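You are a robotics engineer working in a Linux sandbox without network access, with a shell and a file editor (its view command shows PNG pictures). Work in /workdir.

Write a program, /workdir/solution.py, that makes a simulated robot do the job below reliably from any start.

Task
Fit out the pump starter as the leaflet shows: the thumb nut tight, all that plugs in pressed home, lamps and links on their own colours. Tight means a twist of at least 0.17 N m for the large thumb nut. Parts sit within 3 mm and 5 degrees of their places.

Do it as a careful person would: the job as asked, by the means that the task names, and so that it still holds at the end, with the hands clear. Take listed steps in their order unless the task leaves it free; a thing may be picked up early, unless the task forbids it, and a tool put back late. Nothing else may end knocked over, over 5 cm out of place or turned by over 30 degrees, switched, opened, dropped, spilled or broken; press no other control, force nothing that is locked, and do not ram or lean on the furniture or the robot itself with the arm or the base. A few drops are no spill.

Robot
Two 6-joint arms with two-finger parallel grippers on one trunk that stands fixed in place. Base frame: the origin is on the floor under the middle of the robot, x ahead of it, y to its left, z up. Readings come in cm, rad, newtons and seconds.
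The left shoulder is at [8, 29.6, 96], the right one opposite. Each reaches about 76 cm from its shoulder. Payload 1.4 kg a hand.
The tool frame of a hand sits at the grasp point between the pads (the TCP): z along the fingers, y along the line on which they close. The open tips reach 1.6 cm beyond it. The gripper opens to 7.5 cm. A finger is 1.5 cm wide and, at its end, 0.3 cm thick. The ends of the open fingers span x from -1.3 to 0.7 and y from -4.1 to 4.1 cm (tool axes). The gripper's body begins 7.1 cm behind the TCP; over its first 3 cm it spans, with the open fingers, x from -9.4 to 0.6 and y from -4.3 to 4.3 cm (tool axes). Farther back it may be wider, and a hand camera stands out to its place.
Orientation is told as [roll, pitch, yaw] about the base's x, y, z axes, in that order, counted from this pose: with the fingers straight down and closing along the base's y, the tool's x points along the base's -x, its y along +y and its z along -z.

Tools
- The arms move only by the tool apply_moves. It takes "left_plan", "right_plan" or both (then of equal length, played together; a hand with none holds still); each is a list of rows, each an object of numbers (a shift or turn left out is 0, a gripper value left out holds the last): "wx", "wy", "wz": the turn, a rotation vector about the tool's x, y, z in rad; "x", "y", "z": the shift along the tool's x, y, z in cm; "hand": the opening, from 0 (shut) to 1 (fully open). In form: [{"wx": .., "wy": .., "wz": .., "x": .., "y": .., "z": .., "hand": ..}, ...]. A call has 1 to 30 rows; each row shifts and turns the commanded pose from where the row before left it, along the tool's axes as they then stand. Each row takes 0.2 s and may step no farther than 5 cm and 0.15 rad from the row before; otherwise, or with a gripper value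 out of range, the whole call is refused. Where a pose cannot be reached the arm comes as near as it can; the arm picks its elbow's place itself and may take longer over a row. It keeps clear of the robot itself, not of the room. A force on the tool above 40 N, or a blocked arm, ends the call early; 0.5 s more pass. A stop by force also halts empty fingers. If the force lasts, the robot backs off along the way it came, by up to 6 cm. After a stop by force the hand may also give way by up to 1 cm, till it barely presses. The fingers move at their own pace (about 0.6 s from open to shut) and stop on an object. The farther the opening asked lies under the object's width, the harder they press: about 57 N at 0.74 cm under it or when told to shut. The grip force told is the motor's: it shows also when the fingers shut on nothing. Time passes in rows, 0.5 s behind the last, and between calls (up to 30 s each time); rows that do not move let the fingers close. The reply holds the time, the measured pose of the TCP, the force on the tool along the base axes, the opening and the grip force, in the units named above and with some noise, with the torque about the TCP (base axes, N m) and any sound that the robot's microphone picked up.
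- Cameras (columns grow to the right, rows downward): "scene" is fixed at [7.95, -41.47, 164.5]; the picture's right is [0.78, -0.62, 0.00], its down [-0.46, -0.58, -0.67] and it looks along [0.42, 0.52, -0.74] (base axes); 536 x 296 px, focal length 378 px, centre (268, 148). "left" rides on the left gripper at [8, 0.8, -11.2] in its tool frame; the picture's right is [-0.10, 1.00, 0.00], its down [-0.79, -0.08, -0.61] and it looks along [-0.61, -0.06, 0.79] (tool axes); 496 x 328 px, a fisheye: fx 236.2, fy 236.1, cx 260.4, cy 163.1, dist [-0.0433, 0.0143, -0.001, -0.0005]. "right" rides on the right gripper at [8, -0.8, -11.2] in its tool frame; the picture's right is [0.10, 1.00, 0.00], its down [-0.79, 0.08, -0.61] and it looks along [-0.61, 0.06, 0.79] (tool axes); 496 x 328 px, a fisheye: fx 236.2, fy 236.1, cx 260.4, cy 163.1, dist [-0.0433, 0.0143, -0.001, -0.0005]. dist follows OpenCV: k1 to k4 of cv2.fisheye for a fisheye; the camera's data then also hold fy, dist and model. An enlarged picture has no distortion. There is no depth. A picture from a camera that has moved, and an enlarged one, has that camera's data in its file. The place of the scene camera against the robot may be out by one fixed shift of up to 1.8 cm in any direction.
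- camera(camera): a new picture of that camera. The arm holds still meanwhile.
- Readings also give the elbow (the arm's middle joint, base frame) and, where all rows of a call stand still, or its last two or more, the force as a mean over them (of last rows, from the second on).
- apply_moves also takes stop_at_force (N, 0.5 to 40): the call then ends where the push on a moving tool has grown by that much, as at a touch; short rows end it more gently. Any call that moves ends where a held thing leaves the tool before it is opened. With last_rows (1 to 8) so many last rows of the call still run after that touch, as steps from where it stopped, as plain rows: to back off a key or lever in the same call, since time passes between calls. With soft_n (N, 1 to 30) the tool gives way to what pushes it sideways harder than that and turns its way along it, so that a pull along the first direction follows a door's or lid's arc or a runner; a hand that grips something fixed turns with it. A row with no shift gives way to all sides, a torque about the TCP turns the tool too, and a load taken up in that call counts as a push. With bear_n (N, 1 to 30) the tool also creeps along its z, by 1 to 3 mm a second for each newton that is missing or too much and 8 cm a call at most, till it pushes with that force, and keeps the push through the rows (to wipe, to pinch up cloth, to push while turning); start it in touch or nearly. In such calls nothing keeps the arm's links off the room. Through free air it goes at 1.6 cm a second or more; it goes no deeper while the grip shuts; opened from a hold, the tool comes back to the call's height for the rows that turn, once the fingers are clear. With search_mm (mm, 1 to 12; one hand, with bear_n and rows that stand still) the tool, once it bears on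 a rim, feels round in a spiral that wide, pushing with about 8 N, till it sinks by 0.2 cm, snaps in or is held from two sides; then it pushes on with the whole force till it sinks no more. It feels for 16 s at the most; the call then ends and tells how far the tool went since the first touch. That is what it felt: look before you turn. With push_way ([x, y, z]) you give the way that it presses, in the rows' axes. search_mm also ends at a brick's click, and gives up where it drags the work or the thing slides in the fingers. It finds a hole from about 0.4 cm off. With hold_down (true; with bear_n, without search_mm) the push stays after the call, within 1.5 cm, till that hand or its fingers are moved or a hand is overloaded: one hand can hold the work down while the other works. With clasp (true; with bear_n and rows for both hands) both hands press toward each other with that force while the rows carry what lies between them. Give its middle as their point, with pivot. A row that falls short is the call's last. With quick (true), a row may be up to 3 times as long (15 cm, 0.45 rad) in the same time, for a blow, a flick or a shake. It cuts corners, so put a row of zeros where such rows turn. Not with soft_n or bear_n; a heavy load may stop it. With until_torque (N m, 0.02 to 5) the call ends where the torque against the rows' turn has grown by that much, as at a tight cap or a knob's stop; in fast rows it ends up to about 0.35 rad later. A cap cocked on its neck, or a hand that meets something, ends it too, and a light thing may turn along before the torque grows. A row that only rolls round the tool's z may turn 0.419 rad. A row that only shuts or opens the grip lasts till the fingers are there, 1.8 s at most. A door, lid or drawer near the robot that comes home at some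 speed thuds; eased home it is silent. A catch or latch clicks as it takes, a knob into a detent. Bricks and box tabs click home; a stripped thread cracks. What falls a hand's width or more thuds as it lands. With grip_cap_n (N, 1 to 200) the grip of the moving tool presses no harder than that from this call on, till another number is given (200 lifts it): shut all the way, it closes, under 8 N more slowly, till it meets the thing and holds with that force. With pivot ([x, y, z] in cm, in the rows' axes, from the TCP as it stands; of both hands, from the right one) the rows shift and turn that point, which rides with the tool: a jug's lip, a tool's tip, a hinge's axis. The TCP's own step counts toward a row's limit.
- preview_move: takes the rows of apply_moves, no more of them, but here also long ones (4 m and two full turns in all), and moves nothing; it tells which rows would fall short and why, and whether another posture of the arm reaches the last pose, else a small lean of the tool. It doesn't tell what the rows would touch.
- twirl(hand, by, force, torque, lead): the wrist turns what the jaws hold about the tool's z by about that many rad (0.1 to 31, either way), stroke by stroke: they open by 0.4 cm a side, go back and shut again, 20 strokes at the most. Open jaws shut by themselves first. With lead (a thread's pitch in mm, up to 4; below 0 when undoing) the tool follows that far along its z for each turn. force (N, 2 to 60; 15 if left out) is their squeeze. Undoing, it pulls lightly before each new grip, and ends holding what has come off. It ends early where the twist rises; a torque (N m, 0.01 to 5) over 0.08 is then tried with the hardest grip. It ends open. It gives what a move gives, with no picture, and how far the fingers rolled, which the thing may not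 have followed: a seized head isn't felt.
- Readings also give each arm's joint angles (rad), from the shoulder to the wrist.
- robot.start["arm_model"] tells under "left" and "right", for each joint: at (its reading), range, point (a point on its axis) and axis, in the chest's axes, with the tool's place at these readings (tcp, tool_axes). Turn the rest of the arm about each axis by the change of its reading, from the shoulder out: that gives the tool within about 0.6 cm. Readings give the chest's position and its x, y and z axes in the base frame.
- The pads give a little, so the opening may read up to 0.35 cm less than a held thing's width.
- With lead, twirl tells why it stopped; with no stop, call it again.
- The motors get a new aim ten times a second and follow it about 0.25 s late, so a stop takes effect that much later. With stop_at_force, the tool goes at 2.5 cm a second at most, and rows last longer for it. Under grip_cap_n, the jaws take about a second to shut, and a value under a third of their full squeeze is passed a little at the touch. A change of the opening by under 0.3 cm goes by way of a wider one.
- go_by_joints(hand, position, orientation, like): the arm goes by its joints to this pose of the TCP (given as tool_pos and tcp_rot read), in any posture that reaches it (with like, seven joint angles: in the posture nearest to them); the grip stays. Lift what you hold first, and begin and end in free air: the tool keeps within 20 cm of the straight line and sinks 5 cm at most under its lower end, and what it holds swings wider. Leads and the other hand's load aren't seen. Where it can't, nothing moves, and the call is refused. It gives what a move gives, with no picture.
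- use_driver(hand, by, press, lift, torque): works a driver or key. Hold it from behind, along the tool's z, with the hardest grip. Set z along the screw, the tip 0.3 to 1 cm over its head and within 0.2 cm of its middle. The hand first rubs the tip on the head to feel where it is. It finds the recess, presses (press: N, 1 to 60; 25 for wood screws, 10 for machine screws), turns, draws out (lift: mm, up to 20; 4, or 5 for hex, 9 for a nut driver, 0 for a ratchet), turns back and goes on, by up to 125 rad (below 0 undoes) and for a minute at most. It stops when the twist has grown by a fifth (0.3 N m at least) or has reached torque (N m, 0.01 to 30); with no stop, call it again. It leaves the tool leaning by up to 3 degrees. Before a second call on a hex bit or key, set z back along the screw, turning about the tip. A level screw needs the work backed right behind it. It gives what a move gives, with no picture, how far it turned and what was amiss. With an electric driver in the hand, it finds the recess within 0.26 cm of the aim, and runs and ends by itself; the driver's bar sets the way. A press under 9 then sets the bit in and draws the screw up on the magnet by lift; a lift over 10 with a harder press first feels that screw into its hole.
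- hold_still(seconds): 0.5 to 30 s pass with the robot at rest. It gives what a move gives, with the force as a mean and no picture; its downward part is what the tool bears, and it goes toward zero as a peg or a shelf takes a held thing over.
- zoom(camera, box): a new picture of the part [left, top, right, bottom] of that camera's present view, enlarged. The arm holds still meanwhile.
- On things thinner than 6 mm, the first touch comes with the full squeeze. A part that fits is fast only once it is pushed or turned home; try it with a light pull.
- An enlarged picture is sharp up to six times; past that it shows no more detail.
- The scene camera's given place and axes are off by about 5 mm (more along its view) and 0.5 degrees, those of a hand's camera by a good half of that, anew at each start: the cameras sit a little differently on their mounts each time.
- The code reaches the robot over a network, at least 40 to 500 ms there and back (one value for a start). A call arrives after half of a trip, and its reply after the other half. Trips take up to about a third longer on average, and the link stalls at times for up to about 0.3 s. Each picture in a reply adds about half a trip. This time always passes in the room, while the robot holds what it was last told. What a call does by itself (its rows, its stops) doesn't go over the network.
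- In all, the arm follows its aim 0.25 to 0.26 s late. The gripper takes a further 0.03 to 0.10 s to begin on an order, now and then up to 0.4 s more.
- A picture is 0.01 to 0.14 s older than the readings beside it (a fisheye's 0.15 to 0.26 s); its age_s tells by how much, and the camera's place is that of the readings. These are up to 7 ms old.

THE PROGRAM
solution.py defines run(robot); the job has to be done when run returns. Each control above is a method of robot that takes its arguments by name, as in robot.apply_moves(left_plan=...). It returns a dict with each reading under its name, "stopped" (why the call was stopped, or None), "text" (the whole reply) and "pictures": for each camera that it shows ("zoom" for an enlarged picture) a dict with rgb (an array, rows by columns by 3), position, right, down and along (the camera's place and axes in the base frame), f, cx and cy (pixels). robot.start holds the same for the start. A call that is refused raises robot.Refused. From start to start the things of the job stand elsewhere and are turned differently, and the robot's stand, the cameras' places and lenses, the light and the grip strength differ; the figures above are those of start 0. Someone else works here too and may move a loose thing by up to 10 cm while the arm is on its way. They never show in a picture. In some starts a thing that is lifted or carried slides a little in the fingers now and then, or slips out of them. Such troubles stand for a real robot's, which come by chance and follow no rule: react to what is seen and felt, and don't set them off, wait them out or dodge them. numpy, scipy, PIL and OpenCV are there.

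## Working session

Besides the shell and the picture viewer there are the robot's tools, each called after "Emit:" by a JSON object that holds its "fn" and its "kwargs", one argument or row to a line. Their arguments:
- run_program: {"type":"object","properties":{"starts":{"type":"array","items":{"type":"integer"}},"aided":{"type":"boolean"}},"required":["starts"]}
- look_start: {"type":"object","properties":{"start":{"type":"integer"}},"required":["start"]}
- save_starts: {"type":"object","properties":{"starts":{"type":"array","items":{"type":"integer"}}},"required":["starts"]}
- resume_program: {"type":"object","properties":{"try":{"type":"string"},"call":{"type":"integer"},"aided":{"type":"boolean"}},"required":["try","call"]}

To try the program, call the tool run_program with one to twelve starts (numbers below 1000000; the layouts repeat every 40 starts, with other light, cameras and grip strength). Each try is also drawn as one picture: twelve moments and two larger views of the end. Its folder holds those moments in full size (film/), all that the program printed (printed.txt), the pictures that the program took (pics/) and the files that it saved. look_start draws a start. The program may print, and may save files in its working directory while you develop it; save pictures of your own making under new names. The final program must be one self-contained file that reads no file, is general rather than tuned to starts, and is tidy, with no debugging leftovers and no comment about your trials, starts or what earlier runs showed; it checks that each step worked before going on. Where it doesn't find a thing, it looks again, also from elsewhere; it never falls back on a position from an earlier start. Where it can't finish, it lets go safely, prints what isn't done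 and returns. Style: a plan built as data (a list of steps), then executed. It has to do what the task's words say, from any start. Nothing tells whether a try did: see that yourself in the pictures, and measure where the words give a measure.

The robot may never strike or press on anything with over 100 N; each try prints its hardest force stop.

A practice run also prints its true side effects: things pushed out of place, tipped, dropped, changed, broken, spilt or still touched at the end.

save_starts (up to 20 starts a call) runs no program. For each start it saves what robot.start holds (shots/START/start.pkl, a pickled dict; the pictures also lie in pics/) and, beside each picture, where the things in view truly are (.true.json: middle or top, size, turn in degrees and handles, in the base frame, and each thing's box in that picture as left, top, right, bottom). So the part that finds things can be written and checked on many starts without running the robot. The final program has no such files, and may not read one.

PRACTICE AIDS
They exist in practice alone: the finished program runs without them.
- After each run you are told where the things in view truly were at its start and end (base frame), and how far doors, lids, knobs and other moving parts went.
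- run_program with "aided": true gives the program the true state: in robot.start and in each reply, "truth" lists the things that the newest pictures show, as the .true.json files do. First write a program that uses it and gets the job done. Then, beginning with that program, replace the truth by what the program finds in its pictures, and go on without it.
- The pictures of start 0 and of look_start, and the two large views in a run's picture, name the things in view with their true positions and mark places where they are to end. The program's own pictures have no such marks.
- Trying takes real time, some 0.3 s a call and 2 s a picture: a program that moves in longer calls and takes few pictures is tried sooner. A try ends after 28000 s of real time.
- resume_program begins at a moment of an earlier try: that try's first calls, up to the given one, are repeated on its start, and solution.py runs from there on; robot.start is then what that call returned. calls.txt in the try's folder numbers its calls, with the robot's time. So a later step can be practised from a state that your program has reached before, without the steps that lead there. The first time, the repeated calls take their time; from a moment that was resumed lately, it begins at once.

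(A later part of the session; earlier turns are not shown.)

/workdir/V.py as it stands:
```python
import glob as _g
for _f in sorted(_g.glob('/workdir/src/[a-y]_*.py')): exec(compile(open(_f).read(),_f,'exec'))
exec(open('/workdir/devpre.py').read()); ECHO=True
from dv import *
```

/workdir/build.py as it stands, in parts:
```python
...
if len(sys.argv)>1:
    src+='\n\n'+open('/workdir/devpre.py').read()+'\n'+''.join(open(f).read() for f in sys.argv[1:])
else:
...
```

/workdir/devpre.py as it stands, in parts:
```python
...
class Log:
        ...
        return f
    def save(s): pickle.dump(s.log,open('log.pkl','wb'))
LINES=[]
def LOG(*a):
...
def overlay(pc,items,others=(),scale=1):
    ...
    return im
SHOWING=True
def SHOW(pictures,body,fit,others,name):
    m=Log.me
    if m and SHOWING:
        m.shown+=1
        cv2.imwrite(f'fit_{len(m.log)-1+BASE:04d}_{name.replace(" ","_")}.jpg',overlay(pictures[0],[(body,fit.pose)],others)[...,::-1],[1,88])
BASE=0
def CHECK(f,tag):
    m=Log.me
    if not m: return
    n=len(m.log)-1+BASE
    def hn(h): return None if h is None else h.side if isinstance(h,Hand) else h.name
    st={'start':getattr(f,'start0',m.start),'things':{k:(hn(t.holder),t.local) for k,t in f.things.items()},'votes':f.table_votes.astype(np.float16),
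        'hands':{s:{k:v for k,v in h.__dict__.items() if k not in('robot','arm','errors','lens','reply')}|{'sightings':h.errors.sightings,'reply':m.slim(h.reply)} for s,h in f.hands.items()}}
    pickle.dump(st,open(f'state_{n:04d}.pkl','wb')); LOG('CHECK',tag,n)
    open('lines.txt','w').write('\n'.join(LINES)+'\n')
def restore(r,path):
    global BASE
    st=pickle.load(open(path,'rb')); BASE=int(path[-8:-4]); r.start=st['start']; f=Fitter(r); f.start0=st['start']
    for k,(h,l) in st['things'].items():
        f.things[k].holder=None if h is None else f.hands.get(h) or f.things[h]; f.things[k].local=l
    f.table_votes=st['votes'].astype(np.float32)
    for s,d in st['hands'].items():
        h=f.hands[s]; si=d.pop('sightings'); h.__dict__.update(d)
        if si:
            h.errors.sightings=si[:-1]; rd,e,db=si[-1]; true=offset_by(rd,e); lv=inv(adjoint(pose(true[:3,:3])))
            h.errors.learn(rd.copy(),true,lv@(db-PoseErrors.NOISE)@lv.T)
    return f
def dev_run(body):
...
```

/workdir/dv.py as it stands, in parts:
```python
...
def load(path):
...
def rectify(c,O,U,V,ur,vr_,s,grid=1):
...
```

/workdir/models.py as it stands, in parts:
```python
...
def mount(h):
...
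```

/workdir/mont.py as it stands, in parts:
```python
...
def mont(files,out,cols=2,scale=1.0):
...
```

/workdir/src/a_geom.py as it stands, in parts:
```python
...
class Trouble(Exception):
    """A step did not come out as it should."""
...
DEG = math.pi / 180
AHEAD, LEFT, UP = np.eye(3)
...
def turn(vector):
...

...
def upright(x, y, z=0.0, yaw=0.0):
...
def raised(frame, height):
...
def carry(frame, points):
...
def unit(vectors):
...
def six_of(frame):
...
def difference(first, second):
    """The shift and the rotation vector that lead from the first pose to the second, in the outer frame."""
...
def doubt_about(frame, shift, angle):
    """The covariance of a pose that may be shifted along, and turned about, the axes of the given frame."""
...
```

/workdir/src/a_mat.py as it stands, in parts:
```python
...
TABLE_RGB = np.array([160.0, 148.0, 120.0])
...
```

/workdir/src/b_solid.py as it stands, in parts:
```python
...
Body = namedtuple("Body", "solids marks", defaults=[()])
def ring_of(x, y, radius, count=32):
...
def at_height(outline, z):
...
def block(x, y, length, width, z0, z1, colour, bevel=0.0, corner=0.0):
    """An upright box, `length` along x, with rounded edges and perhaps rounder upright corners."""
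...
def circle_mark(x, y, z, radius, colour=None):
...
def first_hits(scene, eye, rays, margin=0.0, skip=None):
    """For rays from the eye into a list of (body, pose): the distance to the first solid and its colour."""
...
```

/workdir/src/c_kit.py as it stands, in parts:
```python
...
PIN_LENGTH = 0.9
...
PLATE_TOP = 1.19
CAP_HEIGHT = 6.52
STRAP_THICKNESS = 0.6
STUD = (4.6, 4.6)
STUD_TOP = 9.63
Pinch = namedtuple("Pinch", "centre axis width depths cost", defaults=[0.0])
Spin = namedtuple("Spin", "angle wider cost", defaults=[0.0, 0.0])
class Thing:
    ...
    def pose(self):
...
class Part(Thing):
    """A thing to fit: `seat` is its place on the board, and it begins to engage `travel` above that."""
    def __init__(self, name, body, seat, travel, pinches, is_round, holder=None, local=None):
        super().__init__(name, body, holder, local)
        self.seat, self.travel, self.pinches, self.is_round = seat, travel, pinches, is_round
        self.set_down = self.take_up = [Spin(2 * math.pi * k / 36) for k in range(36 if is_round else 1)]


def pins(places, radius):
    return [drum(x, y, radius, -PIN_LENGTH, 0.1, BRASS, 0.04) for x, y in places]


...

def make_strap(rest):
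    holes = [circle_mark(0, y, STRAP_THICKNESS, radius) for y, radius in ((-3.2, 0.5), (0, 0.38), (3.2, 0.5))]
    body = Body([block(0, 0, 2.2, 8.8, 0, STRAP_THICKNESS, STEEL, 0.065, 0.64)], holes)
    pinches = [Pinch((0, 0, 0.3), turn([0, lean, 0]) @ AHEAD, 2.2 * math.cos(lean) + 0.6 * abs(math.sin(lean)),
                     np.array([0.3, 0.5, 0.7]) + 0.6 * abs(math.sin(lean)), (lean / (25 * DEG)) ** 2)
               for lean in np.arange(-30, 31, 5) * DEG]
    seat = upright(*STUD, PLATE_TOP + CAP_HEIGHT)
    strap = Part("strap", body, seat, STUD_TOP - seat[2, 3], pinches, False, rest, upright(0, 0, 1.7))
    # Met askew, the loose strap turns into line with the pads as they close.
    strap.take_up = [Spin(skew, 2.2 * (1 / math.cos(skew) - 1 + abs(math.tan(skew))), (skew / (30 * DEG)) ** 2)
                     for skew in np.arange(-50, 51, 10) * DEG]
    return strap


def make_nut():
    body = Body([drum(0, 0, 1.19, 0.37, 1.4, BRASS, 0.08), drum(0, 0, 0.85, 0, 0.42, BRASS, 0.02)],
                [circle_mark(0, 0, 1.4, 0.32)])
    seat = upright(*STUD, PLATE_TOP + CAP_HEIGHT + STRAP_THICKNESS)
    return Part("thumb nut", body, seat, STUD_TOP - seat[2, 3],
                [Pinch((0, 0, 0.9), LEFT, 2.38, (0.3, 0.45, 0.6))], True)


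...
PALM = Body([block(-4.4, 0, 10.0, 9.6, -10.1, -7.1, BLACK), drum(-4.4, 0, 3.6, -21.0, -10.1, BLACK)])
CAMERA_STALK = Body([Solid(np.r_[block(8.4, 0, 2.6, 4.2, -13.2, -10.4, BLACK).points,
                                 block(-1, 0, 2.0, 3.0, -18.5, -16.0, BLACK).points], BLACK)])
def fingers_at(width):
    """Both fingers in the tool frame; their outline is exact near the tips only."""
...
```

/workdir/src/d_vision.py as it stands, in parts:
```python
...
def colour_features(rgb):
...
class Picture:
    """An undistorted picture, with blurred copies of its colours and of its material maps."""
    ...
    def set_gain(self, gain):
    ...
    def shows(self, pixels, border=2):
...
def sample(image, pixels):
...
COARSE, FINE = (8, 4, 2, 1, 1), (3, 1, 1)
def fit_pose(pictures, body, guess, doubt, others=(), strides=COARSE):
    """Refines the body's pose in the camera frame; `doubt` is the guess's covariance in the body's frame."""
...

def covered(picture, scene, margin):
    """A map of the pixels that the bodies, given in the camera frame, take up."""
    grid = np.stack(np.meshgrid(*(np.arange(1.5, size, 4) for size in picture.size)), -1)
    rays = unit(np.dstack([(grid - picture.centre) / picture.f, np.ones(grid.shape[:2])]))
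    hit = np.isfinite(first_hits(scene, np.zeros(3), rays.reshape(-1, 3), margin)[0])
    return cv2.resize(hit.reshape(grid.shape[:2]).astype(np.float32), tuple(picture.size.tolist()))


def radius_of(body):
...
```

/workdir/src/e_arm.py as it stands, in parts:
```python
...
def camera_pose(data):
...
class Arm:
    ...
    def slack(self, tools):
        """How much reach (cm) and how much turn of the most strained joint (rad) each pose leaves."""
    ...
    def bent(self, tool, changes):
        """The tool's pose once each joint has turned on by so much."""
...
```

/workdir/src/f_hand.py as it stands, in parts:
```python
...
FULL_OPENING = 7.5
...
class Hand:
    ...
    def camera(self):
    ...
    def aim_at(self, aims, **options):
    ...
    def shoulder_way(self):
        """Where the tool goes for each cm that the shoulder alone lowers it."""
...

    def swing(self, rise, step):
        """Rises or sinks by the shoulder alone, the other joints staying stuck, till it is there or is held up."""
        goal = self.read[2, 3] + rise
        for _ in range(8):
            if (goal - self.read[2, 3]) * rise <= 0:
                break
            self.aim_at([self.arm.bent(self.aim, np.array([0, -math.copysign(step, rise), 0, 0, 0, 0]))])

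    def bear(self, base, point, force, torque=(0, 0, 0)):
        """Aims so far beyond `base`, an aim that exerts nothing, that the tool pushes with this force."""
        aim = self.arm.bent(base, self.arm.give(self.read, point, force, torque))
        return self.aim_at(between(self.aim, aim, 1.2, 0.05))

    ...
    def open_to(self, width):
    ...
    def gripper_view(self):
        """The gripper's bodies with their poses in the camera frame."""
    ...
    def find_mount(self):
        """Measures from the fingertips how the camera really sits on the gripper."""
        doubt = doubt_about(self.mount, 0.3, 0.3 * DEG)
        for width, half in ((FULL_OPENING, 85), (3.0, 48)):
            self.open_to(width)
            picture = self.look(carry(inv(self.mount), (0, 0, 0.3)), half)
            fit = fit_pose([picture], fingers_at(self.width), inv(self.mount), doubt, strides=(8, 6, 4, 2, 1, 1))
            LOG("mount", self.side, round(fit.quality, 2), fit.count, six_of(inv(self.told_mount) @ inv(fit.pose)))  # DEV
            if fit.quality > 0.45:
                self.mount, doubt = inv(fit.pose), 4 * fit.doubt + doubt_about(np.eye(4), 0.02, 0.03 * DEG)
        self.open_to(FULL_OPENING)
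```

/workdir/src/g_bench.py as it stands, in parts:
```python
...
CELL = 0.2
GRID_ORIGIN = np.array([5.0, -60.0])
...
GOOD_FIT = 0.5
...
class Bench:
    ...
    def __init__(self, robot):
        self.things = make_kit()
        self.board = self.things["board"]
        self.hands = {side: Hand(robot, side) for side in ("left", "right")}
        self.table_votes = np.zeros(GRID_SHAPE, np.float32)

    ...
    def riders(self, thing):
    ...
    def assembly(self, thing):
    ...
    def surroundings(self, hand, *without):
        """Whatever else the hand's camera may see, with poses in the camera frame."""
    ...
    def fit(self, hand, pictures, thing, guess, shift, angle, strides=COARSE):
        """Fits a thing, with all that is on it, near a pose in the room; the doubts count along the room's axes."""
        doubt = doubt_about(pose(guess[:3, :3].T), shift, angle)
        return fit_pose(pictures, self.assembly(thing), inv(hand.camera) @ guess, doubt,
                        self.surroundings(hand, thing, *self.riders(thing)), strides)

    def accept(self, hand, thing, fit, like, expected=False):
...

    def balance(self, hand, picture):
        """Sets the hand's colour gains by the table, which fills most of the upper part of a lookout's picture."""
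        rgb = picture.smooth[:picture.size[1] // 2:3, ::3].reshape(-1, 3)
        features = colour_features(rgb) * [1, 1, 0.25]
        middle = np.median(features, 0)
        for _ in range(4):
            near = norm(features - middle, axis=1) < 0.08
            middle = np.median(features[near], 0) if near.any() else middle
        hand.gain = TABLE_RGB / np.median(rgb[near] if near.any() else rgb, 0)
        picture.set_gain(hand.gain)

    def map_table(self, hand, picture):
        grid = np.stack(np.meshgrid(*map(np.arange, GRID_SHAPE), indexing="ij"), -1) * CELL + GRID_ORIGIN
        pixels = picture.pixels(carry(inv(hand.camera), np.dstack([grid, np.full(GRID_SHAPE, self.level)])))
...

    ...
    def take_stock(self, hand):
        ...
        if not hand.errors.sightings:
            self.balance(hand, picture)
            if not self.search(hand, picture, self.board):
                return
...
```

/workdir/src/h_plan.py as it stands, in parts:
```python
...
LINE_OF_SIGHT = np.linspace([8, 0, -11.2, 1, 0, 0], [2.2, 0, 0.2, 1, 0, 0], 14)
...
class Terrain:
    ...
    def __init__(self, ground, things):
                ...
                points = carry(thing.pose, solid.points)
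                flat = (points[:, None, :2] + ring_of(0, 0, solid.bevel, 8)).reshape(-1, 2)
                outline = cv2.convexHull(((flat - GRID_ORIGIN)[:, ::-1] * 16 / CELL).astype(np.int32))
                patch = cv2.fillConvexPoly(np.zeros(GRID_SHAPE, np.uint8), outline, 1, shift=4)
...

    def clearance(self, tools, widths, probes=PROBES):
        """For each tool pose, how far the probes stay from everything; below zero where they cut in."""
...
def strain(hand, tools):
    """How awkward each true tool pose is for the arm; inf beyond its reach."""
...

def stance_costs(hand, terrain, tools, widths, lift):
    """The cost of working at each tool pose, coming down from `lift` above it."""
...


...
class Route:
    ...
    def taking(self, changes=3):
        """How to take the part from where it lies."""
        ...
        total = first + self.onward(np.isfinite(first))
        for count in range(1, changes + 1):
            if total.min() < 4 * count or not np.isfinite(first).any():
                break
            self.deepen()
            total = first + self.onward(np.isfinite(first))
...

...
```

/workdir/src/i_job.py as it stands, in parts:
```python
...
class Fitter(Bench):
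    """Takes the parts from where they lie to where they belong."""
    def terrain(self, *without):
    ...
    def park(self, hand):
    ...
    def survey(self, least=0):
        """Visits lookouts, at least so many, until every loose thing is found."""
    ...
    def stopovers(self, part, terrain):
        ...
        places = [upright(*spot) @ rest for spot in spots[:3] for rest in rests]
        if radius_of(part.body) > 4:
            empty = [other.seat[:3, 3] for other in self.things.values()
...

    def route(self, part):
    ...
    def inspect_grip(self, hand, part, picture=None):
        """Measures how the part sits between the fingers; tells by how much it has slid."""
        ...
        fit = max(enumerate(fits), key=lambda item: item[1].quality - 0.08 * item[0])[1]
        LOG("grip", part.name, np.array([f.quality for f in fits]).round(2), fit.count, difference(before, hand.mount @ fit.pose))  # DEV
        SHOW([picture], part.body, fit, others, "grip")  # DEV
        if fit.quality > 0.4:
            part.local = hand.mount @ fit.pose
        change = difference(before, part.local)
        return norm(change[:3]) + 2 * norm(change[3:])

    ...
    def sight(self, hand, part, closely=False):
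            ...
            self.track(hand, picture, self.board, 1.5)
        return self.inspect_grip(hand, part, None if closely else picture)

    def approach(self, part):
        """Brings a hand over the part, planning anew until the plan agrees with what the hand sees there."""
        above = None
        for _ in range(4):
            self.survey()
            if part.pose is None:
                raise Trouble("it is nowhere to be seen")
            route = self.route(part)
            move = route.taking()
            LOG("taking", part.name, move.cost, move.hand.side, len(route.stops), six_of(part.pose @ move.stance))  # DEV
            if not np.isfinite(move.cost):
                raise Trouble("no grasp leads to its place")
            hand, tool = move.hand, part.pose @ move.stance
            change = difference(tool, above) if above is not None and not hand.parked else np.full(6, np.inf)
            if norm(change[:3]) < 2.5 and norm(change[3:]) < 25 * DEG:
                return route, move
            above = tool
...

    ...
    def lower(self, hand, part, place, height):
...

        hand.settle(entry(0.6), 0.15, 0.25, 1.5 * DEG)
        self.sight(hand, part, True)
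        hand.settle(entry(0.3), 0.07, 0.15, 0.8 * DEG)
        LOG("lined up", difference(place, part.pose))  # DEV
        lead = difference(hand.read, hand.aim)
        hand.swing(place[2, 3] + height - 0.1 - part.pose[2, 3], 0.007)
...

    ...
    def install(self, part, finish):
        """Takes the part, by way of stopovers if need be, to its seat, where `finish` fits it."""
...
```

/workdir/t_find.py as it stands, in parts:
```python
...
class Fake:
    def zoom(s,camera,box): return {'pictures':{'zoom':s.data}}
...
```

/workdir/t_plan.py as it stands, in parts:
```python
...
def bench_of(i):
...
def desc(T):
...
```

```bash
cd /workdir; cat > rl.py <<'E'
from V import *
def zooms(run,start):
    """call number -> picture data"""
    d=f'runs/{run:03d}_start{start}'; log=pickle.load(open(d+'/log.pkl','rb'))
    calls=[k for k,l in enumerate(log) if l[0]=='zoom']; files=sorted(glob.glob(d+'/pics/*_zoom.png'),key=lambda f:int(f.split('/')[-1].split('_')[0]))
    return dict(zip(calls,files)),log
class Fake: pass
def state(run,start,n):
    import glob
    p=f'runs/{run:03d}_start{start}/state_{n:04d}.pkl'; r=Fake(); st=pickle.load(open(p,'rb'))
    f=restore(r,p); return f
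E
cat > t2.py <<'E'
from rl import *
Z,log=zooms(15,4); f=state(15,4,259); h=f.hands['left']; s=f.things['strap']; ims=[]
print(list(Z)[-14:])
for n in (259,267,300,326):
    pc=Picture(load(Z[n]),h.gain); best=[]
    for dy in np.arange(-1.5,1.6,.5):
        g=inv(h.mount)@s.local@upright(0,dy)
        fit=fit_pose([pc],s.body,g,doubt_about(np.eye(4),[.1,.3,.15],3*DEG),h.gripper_view(),(4,2,1,1))
        best.append((fit.quality,dy,fit)); 
    print(n,[(round(float(q),2),round(float(six_of(inv(s.local)@h.mount@ft.pose)[1]),2)) for q,d,ft in best])
    fit=max(best,key=lambda b:b[0])[2]; ims.append(overlay(pc,[(s.body,fit.pose)],h.gripper_view()))
    if n in(259,300):
        c=inv(fit.pose); cam=dict(position=c[:3,3],right=c[:3,0],down=c[:3,1],along=c[:3,2],f=pc.f,cx=pc.centre[0]+.5,cy=pc.centre[1]+.5,rgb=pc.rgb)
        Image.fromarray(rectify(cam,(0,0,.6),(0,1,0),(1,0,0),(-5,5),(-1.6,1.6),.01)).save(f'v/r{n}.png')
mont(ims[:2],'v/b.png',2,1.0); mont(['v/b.png'],'v/b.png',1); 
a=[np.array(Image.open(x)) for x in('v/b.png','v/r259.png','v/r300.png')]; Image.fromarray(np.vstack([x[:,:992] for x in a])).save('v/a.png')
E
OMP_NUM_THREADS=1 python t2.py
```

```text
[259, 262, 266, 267, 288, 299, 300, 317, 325, 326, 335, 346, 347, 361]
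259 [(0.57, -1.4), (0.56, -0.81), (0.64, -0.01), (0.66, 0.12), (0.7, 0.77), (0.69, 0.8), (0.53, 1.62)]
267 [(0.42, -1.34), (0.5, -0.89), (0.54, -0.2), (0.56, 0.06), (0.56, 0.17), (0.72, 0.77), (0.46, 1.6)]
300 [(0.44, -1.17), (0.46, -0.76), (0.51, -0.28), (0.55, -0.04), (0.59, 0.38), (0.63, 0.85), (0.36, 1.63)]
326 [(0.39, -1.23), (0.43, -0.93), (0.48, -0.27), (0.49, -0.01), (0.65, 0.59), (0.61, 0.83), (0.39, 1.69)]
```

View /workdir/v/a.png

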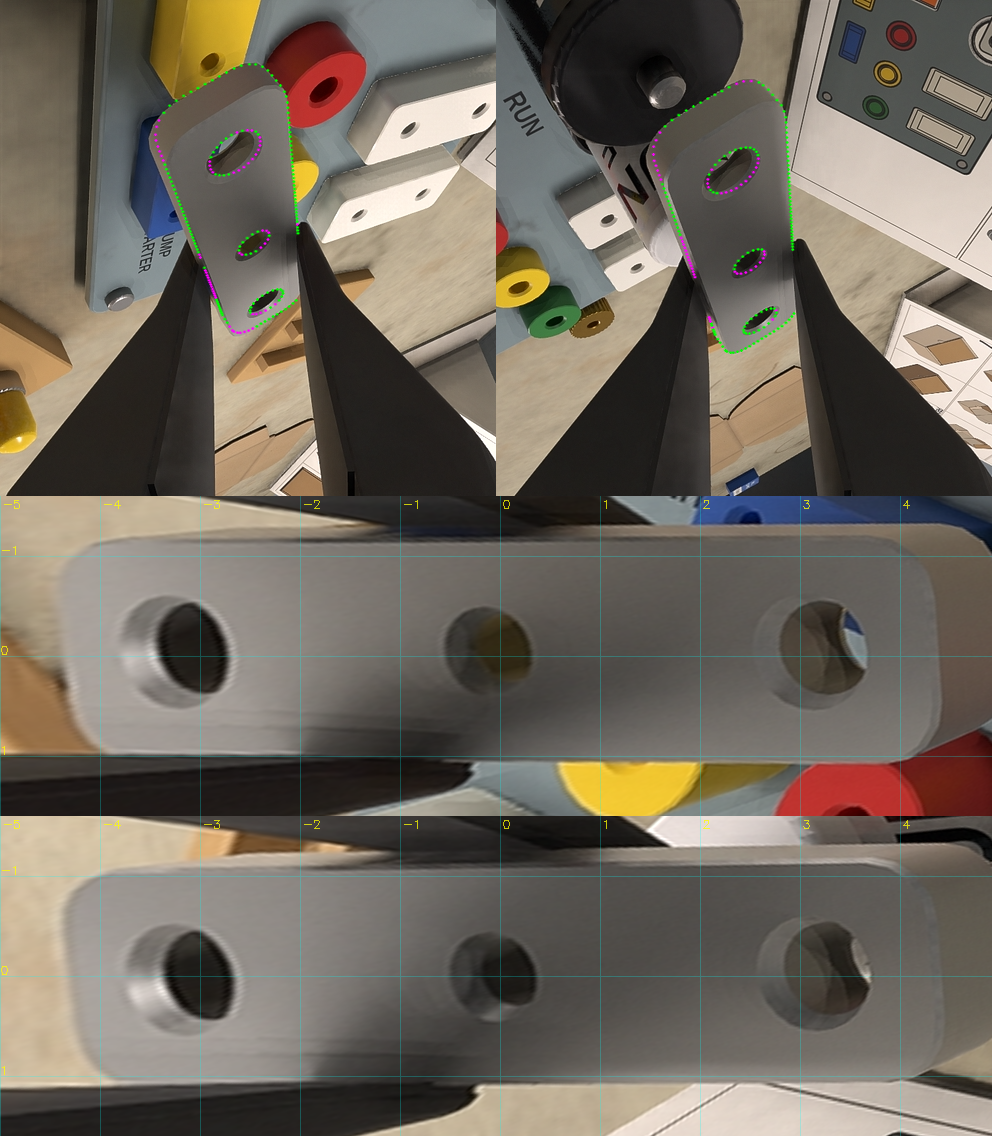

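```bash
cd /workdir
python - <<'E'
import re
def sub(f,a,b,n=1):
    s=open(f).read(); assert s.count(a)>=1,(f,a); open(f,'w').write(s.replace(a,b) if n==0 else s.replace(a,b,n))
open('/workdir/ed.py','w').write('''def sub(f,a,b,n=1):
    f='/workdir/src/'+f if not f.startswith('/') else f
    s=open(f).read(); assert s.count(a)>=1,(f,a); open(f,'w').write(s.replace(a,b) if n==0 else s.replace(a,b,n))
def cut(f,a,b,new):
    """replace from the start of a up to (not including) b"""
    f='/workdir/src/'+f
    s=open(f).read(); i=s.index(a); j=s.index(b,i+1) if b else len(s); open(f,'w').write(s[:i]+new+s[j:])
''')
from ed import *
cut('c_kit.py','def make_strap','def make_nut','''def make_strap(rest):
    holes = [circle_mark(0, y, STRAP_THICKNESS, radius) for y, radius in ((-3.2, 0.55), (0, 0.43), (3.2, 0.55))]
    body = Body([block(0, 0, 2.2, 8.8, 0, STRAP_THICKNESS, STEEL, 0.065, 0.64)], holes)
    pinches = [Pinch((0, 0, 0.3), turn([0, lean, 0]) @ AHEAD, 2.2 * math.cos(lean) + 0.6 * abs(math.sin(lean)),
                     np.array([0.3, 0.5, 0.7]) + 0.6 * abs(math.sin(lean)), (lean / (25 * DEG)) ** 2)
               for lean in np.arange(-30, 31, 5) * DEG]
    pinches.append(Pinch((0, 0, STRAP_THICKNESS), AHEAD, 2.2, (0.06, 0.13, 0.2), 0.5))
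    seat = upright(*STUD, PLATE_TOP + CAP_HEIGHT)
    strap = Part("strap", body, seat, STUD_TOP - seat[2, 3], pinches, False, rest, upright(0, 0, 1.7))
    # Met askew, the loose strap turns into line with the pads as they close.
    strap.take_up = [Spin(skew, 2.2 / math.cos(skew) - 2.2 + 1.5 * abs(math.tan(skew)), (skew / (30 * DEG)) ** 2)
                     for skew in np.arange(-60, 61, 10) * DEG]
    return strap


''')
sub('h_plan.py','''                flat = (points[:, None, :2] + ring_of(0, 0, solid.bevel, 8)).reshape(-1, 2)
''','''                slim = np.ptp(points[:, :2], axis=0).max() < 0.45 and np.ptp(points[:, 2]) > 2
                flat = (points[:, None, :2] + ring_of(0, 0, solid.bevel + 0.3 * slim, 8)).reshape(-1, 2)
''')
cut('h_plan.py','def stance_costs','Move = ','''def stance_costs(hand, terrain, tools, openings, lift):
    """The cost of working at each tool pose, with each of its openings, coming down from `lift` above it."""
    tilts = np.arccos(np.clip(-tools[:, 2, 2], -1, 1))
    costs = np.where(tilts < 75 * DEG, (tilts / (60 * DEG)) ** 2, np.inf)
    for height in (0, lift):
        alive = np.isfinite(costs)
        if alive.any():
            costs[alive] += strain(hand, raised(tools[alive], height)) / 2
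    gaps = np.where(np.isfinite(costs), np.inf, 0)
    for widths in openings:
        alive = gaps > 0.05
        if alive.any():
            gaps[alive] = np.minimum(gaps[alive], terrain.clearance(tools[alive], widths[alive]))
    costs += np.where(gaps > 0.05, 4 * np.maximum(0.8 - gaps, 0) ** 2, np.inf)
    alive = np.isfinite(costs)
    if alive.any():
        costs[alive] += np.clip(0.3 - 0.5 * terrain.clearance(tools[alive], 0, LINE_OF_SIGHT), 0, 1)
    return costs


def best_stances(hand, terrain, frame, spins, grasps, lift, wanted=True):
    """For each wanted grasp of a part at this pose: the cost of the best stance, and which spin gives it."""
    angles, wider, costs = np.transpose(spins)
    level_enough = wider[:, None] * np.abs(grasps.tools[:, 2, 1]) < 0.08
    spin, grasp = np.nonzero(level_enough & wanted)
    costs = np.where(level_enough & wanted, costs[:, None], np.inf)
    if len(spin):
        tools = frame @ np.array([upright(0, 0, 0, angle) for angle in angles])[spin] @ grasps.tools[grasp]
        openings = [grasps.widths[grasp] + share * (1.0 + wider[spin]) for share in ((1, 0.6, 0.2) if wider.any() else (1,))]
        costs[spin, grasp] += stance_costs(hand, terrain, tools, openings, lift)
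    return costs.min(0), costs.argmin(0)


''')
E
cat t_plan3.py
```

```text
from t_plan import *
G={}
def gr(p):
    if p.name not in G: G[p.name]=grasps_of(p)
    return G[p.name]
ground=np.full(GRID_SHAPE,74,np.float32);cache={}
for i in range(40):
    b=bench_of(i)
    for n in ('start capacitor','run capacitor'): p=b.things[n];p.holder,p.local=b.board,p.seat
    p=b.things['strap'];g=gr(p);ter=Terrain(ground,b.known(p));seat=b.board.local@p.seat
    S=[t.seat[:3,3] for t in b.things.values() if isinstance(t,Part) and t.seat[2,3]==SOCKET_TOP]
    R=[upright(*(a+c)/2,math.atan2(*(a-c)[[0,1]]*[1,-1])) for a,c in itertools.permutations(S,2) if norm(a-c)<6.5 and c[1]>a[1]]
    R=[r@upright(0,0,0,math.pi) if r[0,0]<0 else r for r in R]
    hr,hl=b.hands['right'],b.hands['left'];t=time.time()
    c1,s1=best_stances(hr,ter,p.pose,p.take_up,g,3);res=[]
    lean=lambda k:f'{np.degrees(np.arcsin(g.tools[k][2,1])):.0f}'
    if not cache:
        c4,_=best_stances(hl,ter,seat,p.set_down,g,4)
        for j,r in enumerate(R):
            cache[j]=best_stances(hr,ter,b.board.local@r,p.set_down,g,3)[0],best_stances(hl,ter,b.board.local@r,p.take_up,g,3)
            cb=cache[j][1][0]+c4+g.costs;m=cb.argmin();print(six_of(r)[[0,1,5]].round(1),round(cb[m],2),round(c4[m],2),lean(m),p.take_up[cache[j][1][1][m]].angle/DEG,desc(seat@g.tools[m]))
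    for j,r in enumerate(R):
        c2,(c3,_)=cache[j];ca=c1+c2+g.costs;k=ca.argmin();cb=c3+c4+g.costs;m=cb.argmin();sp=p.take_up[s1[k]]
        res.append((ca[k]+cb[m],f'{six_of(r)[[0,1,5]].round(1)} R {ca[k]:.1f} lean {lean(k)} skew {sp.angle/DEG:.0f} {desc(p.pose@upright(0,0,0,sp.angle)@g.tools[k])} L {cb[m]:.1f} lean {lean(m)}'))
    print(i,min(res)[1] if np.isfinite(min(res)[0]) else f'NONE; best pick {c1.min():.1f}','yaw',round(np.degrees(six_of(p.pose)[5])),round(time.time()-t,1),flush=True)
```

```bash
cd /workdir; grep -n "level_enough\|slim" src/h_plan.py | head; grep -n "1.5 \* abs" src/c_kit.py; cat > t_plan4.py <<'E'
from t_plan import *
def fitter_of(i):
    b=bench_of(i); b.__class__=Fitter; b.table_votes[150:330,150:510]=1; return b
if __name__=='__main__':
  for i in range(int(sys.argv[1]),40,int(sys.argv[2])):
    b=fitter_of(i)
    for n in ('start capacitor','run capacitor'): p=b.things[n];p.holder,p.local=b.board,p.seat
    p=b.things['strap']; t=time.time(); r=b.route(p); m=r.taking(); T=p.pose@m.stance
    low=min(carry(T,s.points)[:,2].min() for s in fingers_at(m.width).solids)-.05-75.7
    print(i,f'{m.cost:.1f} {m.hand.side} skew {np.degrees(six_of(m.swivel)[5]):.0f} lean {np.degrees(np.arcsin(T[2,1])):.0f} open {m.opening:.1f} low {low:.2f} {desc(T)} reach {m.hand.arm.slack(T[None])[0][0]:.1f} stops {len(r.stops)} {time.time()-t:.0f}s',flush=True)
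E
(OMP_NUM_THREADS=1 python t_plan4.py 0 2 > v/p0.txt 2>&1 &  OMP_NUM_THREADS=1 python t_plan4.py 1 2 > v/p1.txt 2>&1; wait); cat v/p0.txt v/p1.txt | sort -n
```

```text
42:                slim = np.ptp(points[:, :2], axis=0).max() < 0.45 and np.ptp(points[:, 2]) > 2
43:                flat = (points[:, None, :2] + ring_of(0, 0, solid.bevel + 0.3 * slim, 8)).reshape(-1, 2)
129:    level_enough = wider[:, None] * np.abs(grasps.tools[:, 2, 1]) < 0.08
130:    spin, grasp = np.nonzero(level_enough & wanted)
131:    costs = np.where(level_enough & wanted, costs[:, None], np.inf)
59:    strap.take_up = [Spin(skew, 2.2 / math.cos(skew) - 2.2 + 1.5 * abs(math.tan(skew)), (skew / (30 * DEG)) ** 2)
Still running in the background as job /tmp/bash_jobs.1000/4bc7f6b4decd (pid 4168).
```

```bash
cd /workdir; cat v/p0.txt v/p1.txt | sort -n; ps aux | grep t_plan4 | head -3
```

```text
0 11.8 right skew -10 lean -15 open 3.6 low -0.70 (65,-19) tilt 38 az 58 yax 78 reach 2.9 stops 37 33s
1 11.5 right skew -20 lean 0 open 3.9 low 0.15 (68,-17) tilt 55 az 52 yax 52 reach 3.1 stops 37 33s
2 10.4 right skew -10 lean 0 open 3.5 low 0.18 (66,-11) tilt 50 az 55 yax 55 reach 3.0 stops 37 33s
3 12.8 right skew -30 lean 0 open 4.4 low 0.15 (65,-11) tilt 55 az 65 yax 65 reach 3.6 stops 38 78s
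4 11.0 right skew -10 lean -5 open 3.5 low -0.43 (66,-16) tilt 50 az 59 yax 63 reach 3.3 stops 14 10s
5 12.3 right skew -30 lean 0 open 4.4 low 0.18 (67,-15) tilt 50 az 52 yax 52 reach 3.3 stops 38 71s
6 10.0 right skew -10 lean 0 open 3.5 low 0.18 (66,-19) tilt 50 az 58 yax 58 reach 3.2 stops 37 30s
7 15.4 right skew -60 lean 0 open 8.0 low 0.15 (69,-18) tilt 55 az 43 yax 43 reach 4.0 stops 38 64s
8 11.8 right skew 10 lean 15 open 3.6 low -0.72 (67,-17) tilt 52 az -32 yax -44 reach 3.7 stops 37 29s
9 9.5 right skew -10 lean 0 open 3.5 low 0.18 (66,-16) tilt 50 az 45 yax 45 reach 5.2 stops 37 27s
10 11.5 right skew -20 lean 0 open 3.9 low 0.13 (66,-18) tilt 50 az 59 yax 59 reach 2.5 stops 37 33s
11 13.2 right skew -40 lean 0 open 5.1 low 0.18 (67,-15) tilt 50 az 50 yax 50 reach 3.2 stops 38 83s
12 11.1 right skew -20 lean 0 open 3.9 low 0.15 (67,-19) tilt 55 az 56 yax 56 reach 4.1 stops 37 28s
13 9.9 right skew -10 lean 0 open 3.5 low 0.18 (66,-13) tilt 50 az 56 yax 56 reach 3.6 stops 37 36s
14 14.3 right skew -40 lean 0 open 5.1 low 0.15 (69,-19) tilt 55 az 54 yax 54 reach 2.3 stops 38 74s
15 12.7 right skew -40 lean 0 open 5.1 low 0.20 (64,-16) tilt 45 az 57 yax 57 reach 3.7 stops 38 79s
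16 13.7 right skew -40 lean 0 open 5.1 low 0.15 (67,-14) tilt 55 az 58 yax 58 reach 3.2 stops 38 77s
17 15.8 right skew -60 lean 0 open 8.0 low 0.15 (70,-11) tilt 55 az 38 yax 38 reach 2.9 stops 38 78s
18 10.0 right skew -10 lean 0 open 3.5 low 0.18 (66,-15) tilt 50 az 54 yax 54 reach 3.3 stops 37 36s
19 10.6 right skew -10 lean 0 open 3.5 low 0.18 (66,-11) tilt 50 az 62 yax 62 reach 2.1 stops 37 31s
20 17.2 right skew 50 lean 0 open 6.2 low 0.07 (70,-15) tilt 55 az -15 yax -15 reach 3.2 stops 38 74s
21 13.6 right skew -40 lean 0 open 5.1 low 0.18 (65,-16) tilt 50 az 63 yax 63 reach 2.5 stops 38 79s
22 13.2 right skew -40 lean 0 open 5.1 low 0.18 (67,-18) tilt 50 az 46 yax 46 reach 4.1 stops 38 79s
24 15.0 right skew -50 lean 0 open 6.2 low 0.15 (72,-16) tilt 55 az 27 yax 27 reach 2.7 stops 38 79s
26 11.3 right skew -10 lean -5 open 3.5 low -0.43 (65,-12) tilt 50 az 68 yax 72 reach 2.4 stops 37 33s
agent     4301  0.0  0.0   4320  2620 ?        S    19:46   0:00 grep t_plan4
```

```bash
cd /workdir; pkill -f t_plan4.py; python - <<'E'
from ed import *
sub('h_plan.py','''        for count in range(1, changes + 1):
            if total.min() < 4 * count or not np.isfinite(first).any():
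                break
''','''        for _ in range(changes):
            if total.min() < (4 if len(self.stops) == 1 else np.inf) or not np.isfinite(first).any():
                break
''')
sub('c_kit.py','for lean in np.arange(-30, 31, 5) * DEG]','for lean in np.array([-30, -25, -20, -15, -8, 0, 8, 15, 20, 25, 30]) * DEG]')
# the fixed camera
sub('f_hand.py','''        self.open_to(FULL_OPENING)


''','''        self.open_to(FULL_OPENING)


class Overview:
    """The fixed camera; it sees from above what the low hand cameras judge poorly."""
    side = "scene"

    def __init__(self, robot, hands):
        self.robot, self.hands = robot, hands
        self.lens = robot.start["pictures"][self.side]
        self.camera, self.gain = camera_pose(self.lens), np.ones(3)

    def look_at(self, place, radius):
        point, size = carry(inv(self.camera), place), np.array(self.lens["rgb"].shape[1::-1])
        half = np.clip(self.lens["f"] * radius / point[2], 30, size[1] / 2)
        middle = np.array([self.lens["cx"], self.lens["cy"]]) + self.lens["f"] * point[:2] / point[2]
        middle = np.clip(middle, half, size - half)
        box = [int(value) for value in np.r_[middle - half, middle + half]]
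        return Picture(self.robot.zoom(camera=self.side, box=box)["pictures"]["zoom"], self.gain)

    def gripper_view(self):
        return [(body, inv(self.camera) @ hand.pose) for hand in self.hands
                for body in (fingers_at(hand.width), PALM, CAMERA_STALK)]


''')
sub('g_bench.py','''        self.table_votes = np.zeros''','''        self.overview = Overview(robot, list(self.hands.values()))
        self.table_votes = np.zeros''')
cut('g_bench.py','    def balance','    def map_table','''    def balance(self, eye, picture, rgb):
        """Sets a camera's colour gains by samples of its picture that mostly show the table."""
        features = colour_features(rgb) * [1, 1, 0.25]
        middle = np.median(features, 0)
        for _ in range(4):
            near = norm(features - middle, axis=1) < 0.08
            middle = np.median(features[near], 0) if near.any() else middle
        eye.gain = TABLE_RGB / np.median(rgb[near] if near.any() else rgb, 0)
        picture.set_gain(eye.gain)

    def align_overview(self, picture, shift, angle, strides):
        """Measures the fixed camera's pose against the board; tells whether the board was recognised."""
        fit = self.fit(self.overview, [picture], self.board, self.board.pose, shift, angle, strides)
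        LOG("overview", round(fit.quality, 2), fit.count, difference(self.board.pose, self.overview.camera @ fit.pose))  # DEV
        SHOW([picture], self.assembly(self.board), fit, self.surroundings(self.overview, self.board, *self.riders(self.board)), "overview")  # DEV
        if fit.quality > GOOD_FIT:
            self.overview.camera = self.board.pose @ inv(fit.pose)
        return fit.quality > GOOD_FIT

    def set_up_overview(self):
        eye = self.overview
        picture = eye.look_at(self.board.pose[:3, 3], 26.0)
        bare = np.argwhere(self.table_votes > 0.5)[::7] * CELL + GRID_ORIGIN
        pixels = picture.pixels(carry(inv(eye.camera), at_height(bare, self.level)))
        self.balance(eye, picture, sample(picture.smooth, pixels[None, picture.shows(pixels)])[0])
        self.align_overview(picture, 3.0, 2 * DEG, (16, 12, 8, 6) + COARSE)
        self.align_overview(eye.look_at(self.board.pose[:3, 3] + 2 * UP, 14.0), 0.5, 1 * DEG, COARSE)

''')
sub('g_bench.py','self.balance(hand, picture)\n','self.balance(hand, picture, picture.smooth[:picture.size[1] // 2:3, ::3].reshape(-1, 3))\n')
# multi-start along the weakest direction
sub('d_vision.py','def covered(','''def fit_along(pictures, body, fit, doubt, others):
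    """Tries again from either side along the direction that a poor fit pins down least; returns the best fit."""
    weakest = np.linalg.eigh(fit.doubt[:3, :3])[1][:, -1]
    fits = [fit_pose(pictures, body, fit.pose @ pose(place=shift * weakest), doubt, others, FINE)
            for shift in (-1.2, -0.8, -0.4, 0.4, 0.8, 1.2) if fit.quality < 0.75]
    return max([fit, *fits], key=lambda other: other.quality + 0.04 * (other is fit))


def covered(''')
sub('g_bench.py','''        return fit_pose(pictures, self.assembly(thing), inv(hand.camera) @ guess, doubt,
                        self.surroundings(hand, thing, *self.riders(thing)), strides)
''','''        body, others = self.assembly(thing), self.surroundings(hand, thing, *self.riders(thing))
        fit = fit_pose(pictures, body, inv(hand.camera) @ guess, doubt, others, strides)
        return fit_along(pictures, body, fit, doubt, others) if is_long(thing) else fit
''')
sub('c_kit.py','def pins(','''def is_long(thing):
    return isinstance(thing, Part) and radius_of(thing.body) > 4


def pins(''')
sub('i_job.py','if radius_of(part.body) > 4:','if is_long(part):')
sub('i_job.py','''        LOG("grip", part.name''','''        if is_long(part):
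            fit = fit_along([picture], part.body, fit, doubt_about(inv(before), [0.3, 0.05, 0.3], 4 * DEG), others)
        LOG("grip", part.name''')
sub('i_job.py','np.array([f.quality for f in fits]).round(2)','np.array([f.quality for f in fits+[fit]]).round(2)')
sub('i_job.py','''            part.local = hand.mount @ fit.pose
''','''            part.local, part.doubt = hand.mount @ fit.pose, fit.doubt
''')
sub('c_kit.py','''        self.set_down = self.take_up''','''        self.doubt = doubt_about(np.eye(4), 0.1, 1 * DEG)
        self.set_down = self.take_up''')
sub('i_job.py','''        return self.inspect_grip(hand, part, None if closely else picture)
''','''        return self.inspect_grip(hand, part, None if closely else picture)

    def cross_check(self, hand, part):
        """Corrects the held part's pose, mostly along the hand camera's line of sight, by the fixed camera."""
        eye = self.overview
        picture = eye.look_at(self.board.pose[:3, 3] + [2, 0, 5], 14.0)
        if not self.align_overview(picture, 0.05, 0.05 * DEG, (2, 1, 1)):
            return
        sight = unit(carry(inv(part.pose), hand.camera[:3, 3]))
        doubt = part.doubt + doubt_about(np.eye(4), 0.012, 0.15 * DEG)
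        doubt[:3, :3] += 0.07 ** 2 * np.outer(sight, sight)
        others = self.surroundings(eye, part)
        fit = fit_pose([picture], part.body, inv(eye.camera) @ part.pose, doubt, others, (2, 1, 1))
        LOG("cross", round(fit.quality, 2), fit.count, difference(part.pose, eye.camera @ fit.pose), "ray", part.pose[:3, :3] @ sight)  # DEV
        SHOW([picture], part.body, fit, others, "cross")  # DEV
        if fit.quality > GOOD_FIT and fit.count > 8:
            part.local = inv(hand.pose) @ eye.camera @ fit.pose
''')
sub('i_job.py','''        self.sight(hand, part, True)
''','''        self.sight(hand, part, True)
        if part.travel > PIN_LENGTH:
            self.cross_check(hand, part)
''')
cut('f_hand.py','    def swing','    def bear','''    def swing(self, rise, step):
        """Rises or sinks by the shoulder alone, the other joints staying stuck, till it is there or is held up."""
        start, way = self.read[:3, 3], self.shoulder_way()
        for _ in range(8):
            gone = self.read[:3, 3] - start
            if gone[2] / rise >= 1 or rise < 0 and norm(gone + gone[2] * way) > 0.1:
                break
            self.aim_at([self.arm.bent(self.aim, np.array([0, -math.copysign(step, rise), 0, 0, 0, 0]))])
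            LOG("  swing", self.read[:3, 3] - start)  # DEV

''')
sub('i_job.py','''        above = None
        for _ in range(4):
            self.survey()
            if part.pose is None:
                raise Trouble("it is nowhere to be seen")
            route = self.route(part)
''','''        above = route = None
        for _ in range(4):
            self.survey()
            if part.pose is None:
                raise Trouble("it is nowhere to be seen")
            route = route or self.route(part)
            route.terrain = self.terrain(part)
''')
E
python - <<'E'
import re
s=open('/workdir/devpre.py').read()
s=s.replace('''        m.shown+=1
''','''        m.shown+=1
        if fit.quality>.68:
            pc=pictures[0]; u=np.stack(np.meshgrid(np.arange(2,pc.size[0],4),np.arange(2,pc.size[1],4)),-1); sh=u.shape[:2]; u=u.reshape(-1,2)
            rays=unit(np.c_[(u-pc.centre)/pc.f,np.ones(len(u))]); dep,lab=first_hits([(body,fit.pose)],np.zeros(3),rays)
            lab[first_hits(others,np.zeros(3),rays,.4)[0]<dep-.5]=-1
            L=lab.reshape(sh).astype(np.float32); k=np.ones((3,3)); ok=((cv2.erode(L,k)==L)&(cv2.dilate(L,k)==L)).ravel()&(lab>=0)
            idx=pc.index[u[:,1],u[:,0]]
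            for c in np.unique(lab[ok]): COLOURS.append((name,int(c),np.random.permutation(idx[ok&(lab==c)])[:150].astype(np.int32)))
''').replace('SHOWING=True','SHOWING=True; COLOURS=[]').replace("def save(s): pickle.dump(s.log,open('log.pkl','wb'))","def save(s): pickle.dump(s.log,open('log.pkl','wb')); pickle.dump(COLOURS,open('colours.pkl','wb'))")
s=s.replace("'votes':f.table_votes.astype(np.float16),","'votes':f.table_votes.astype(np.float16),'over':(f.overview.camera,f.overview.gain),")
s=s.replace("    f.table_votes=st['votes'].astype(np.float32)\n","    f.table_votes=st['votes'].astype(np.float32)\n    if 'over' in st: f.overview.camera,f.overview.gain=st['over']\n")
open('/workdir/devpre.py','w').write(s)
E
cat > x1.py <<'E'
def body(r):
    f=Fitter(r); f.survey(4)
    for h in f.hands.values(): f.park(h)
    f.set_up_overview(); CHECK(f,'surveyed')
    for name in ('run capacitor','start capacitor','strap'):
        f.install(f.things[name],Fitter.stand)
    def fin(f,part,place): CHECK(f,'nut'); raise Trouble('stop')
    f.install(f.things['thumb nut'],fin)
run=dev_run(body)
E
python build.py x1.py; cat > t3.py <<'E'
from t_plan4 import *
import cProfile,pstats
b=fitter_of(3)
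for n in ('start capacitor','run capacitor'): p=b.things[n];p.holder,p.local=b.board,p.seat
p=b.things['strap']
cProfile.run('r=b.route(p); m=r.taking()','/tmp/prof'); print(m.cost,len(r.grasps.costs),len(r.stopovers)); pstats.Stats('/tmp/prof').sort_stats('tottime').print_stats(6)
E
OMP_NUM_THREADS=1 python t3.py | cut -c1-130 | grep -v '^$'
```

```text
12.806265411426727 5184 61
Tue Dec 22 19:47:34 2026    /tmp/prof
         299829 function calls (299771 primitive calls) in 3.464 seconds
   Ordered by: internal time
   List reduced from 186 to 6 due to restriction <6>
   ncalls  tottime  percall  cumtime  percall filename:lineno(function)
        2    1.754    0.877    2.358    1.179 /workdir/src/b_solid.py:28(gap)
     3024    0.813    0.000    0.813    0.000 {method 'reduce' of 'numpy.ufunc' objects}
      105    0.300    0.003    0.505    0.005 /workdir/src/h_plan.py:49(clearance)
      107    0.056    0.001    0.057    0.001 /workdir/src/h_plan.py:28(probe_places)
        1    0.041    0.041    2.671    2.671 /workdir/src/h_plan.py:64(grasps_of)
      162    0.038    0.000    0.712    0.004 /workdir/src/h_plan.py:126(best_stances)
```

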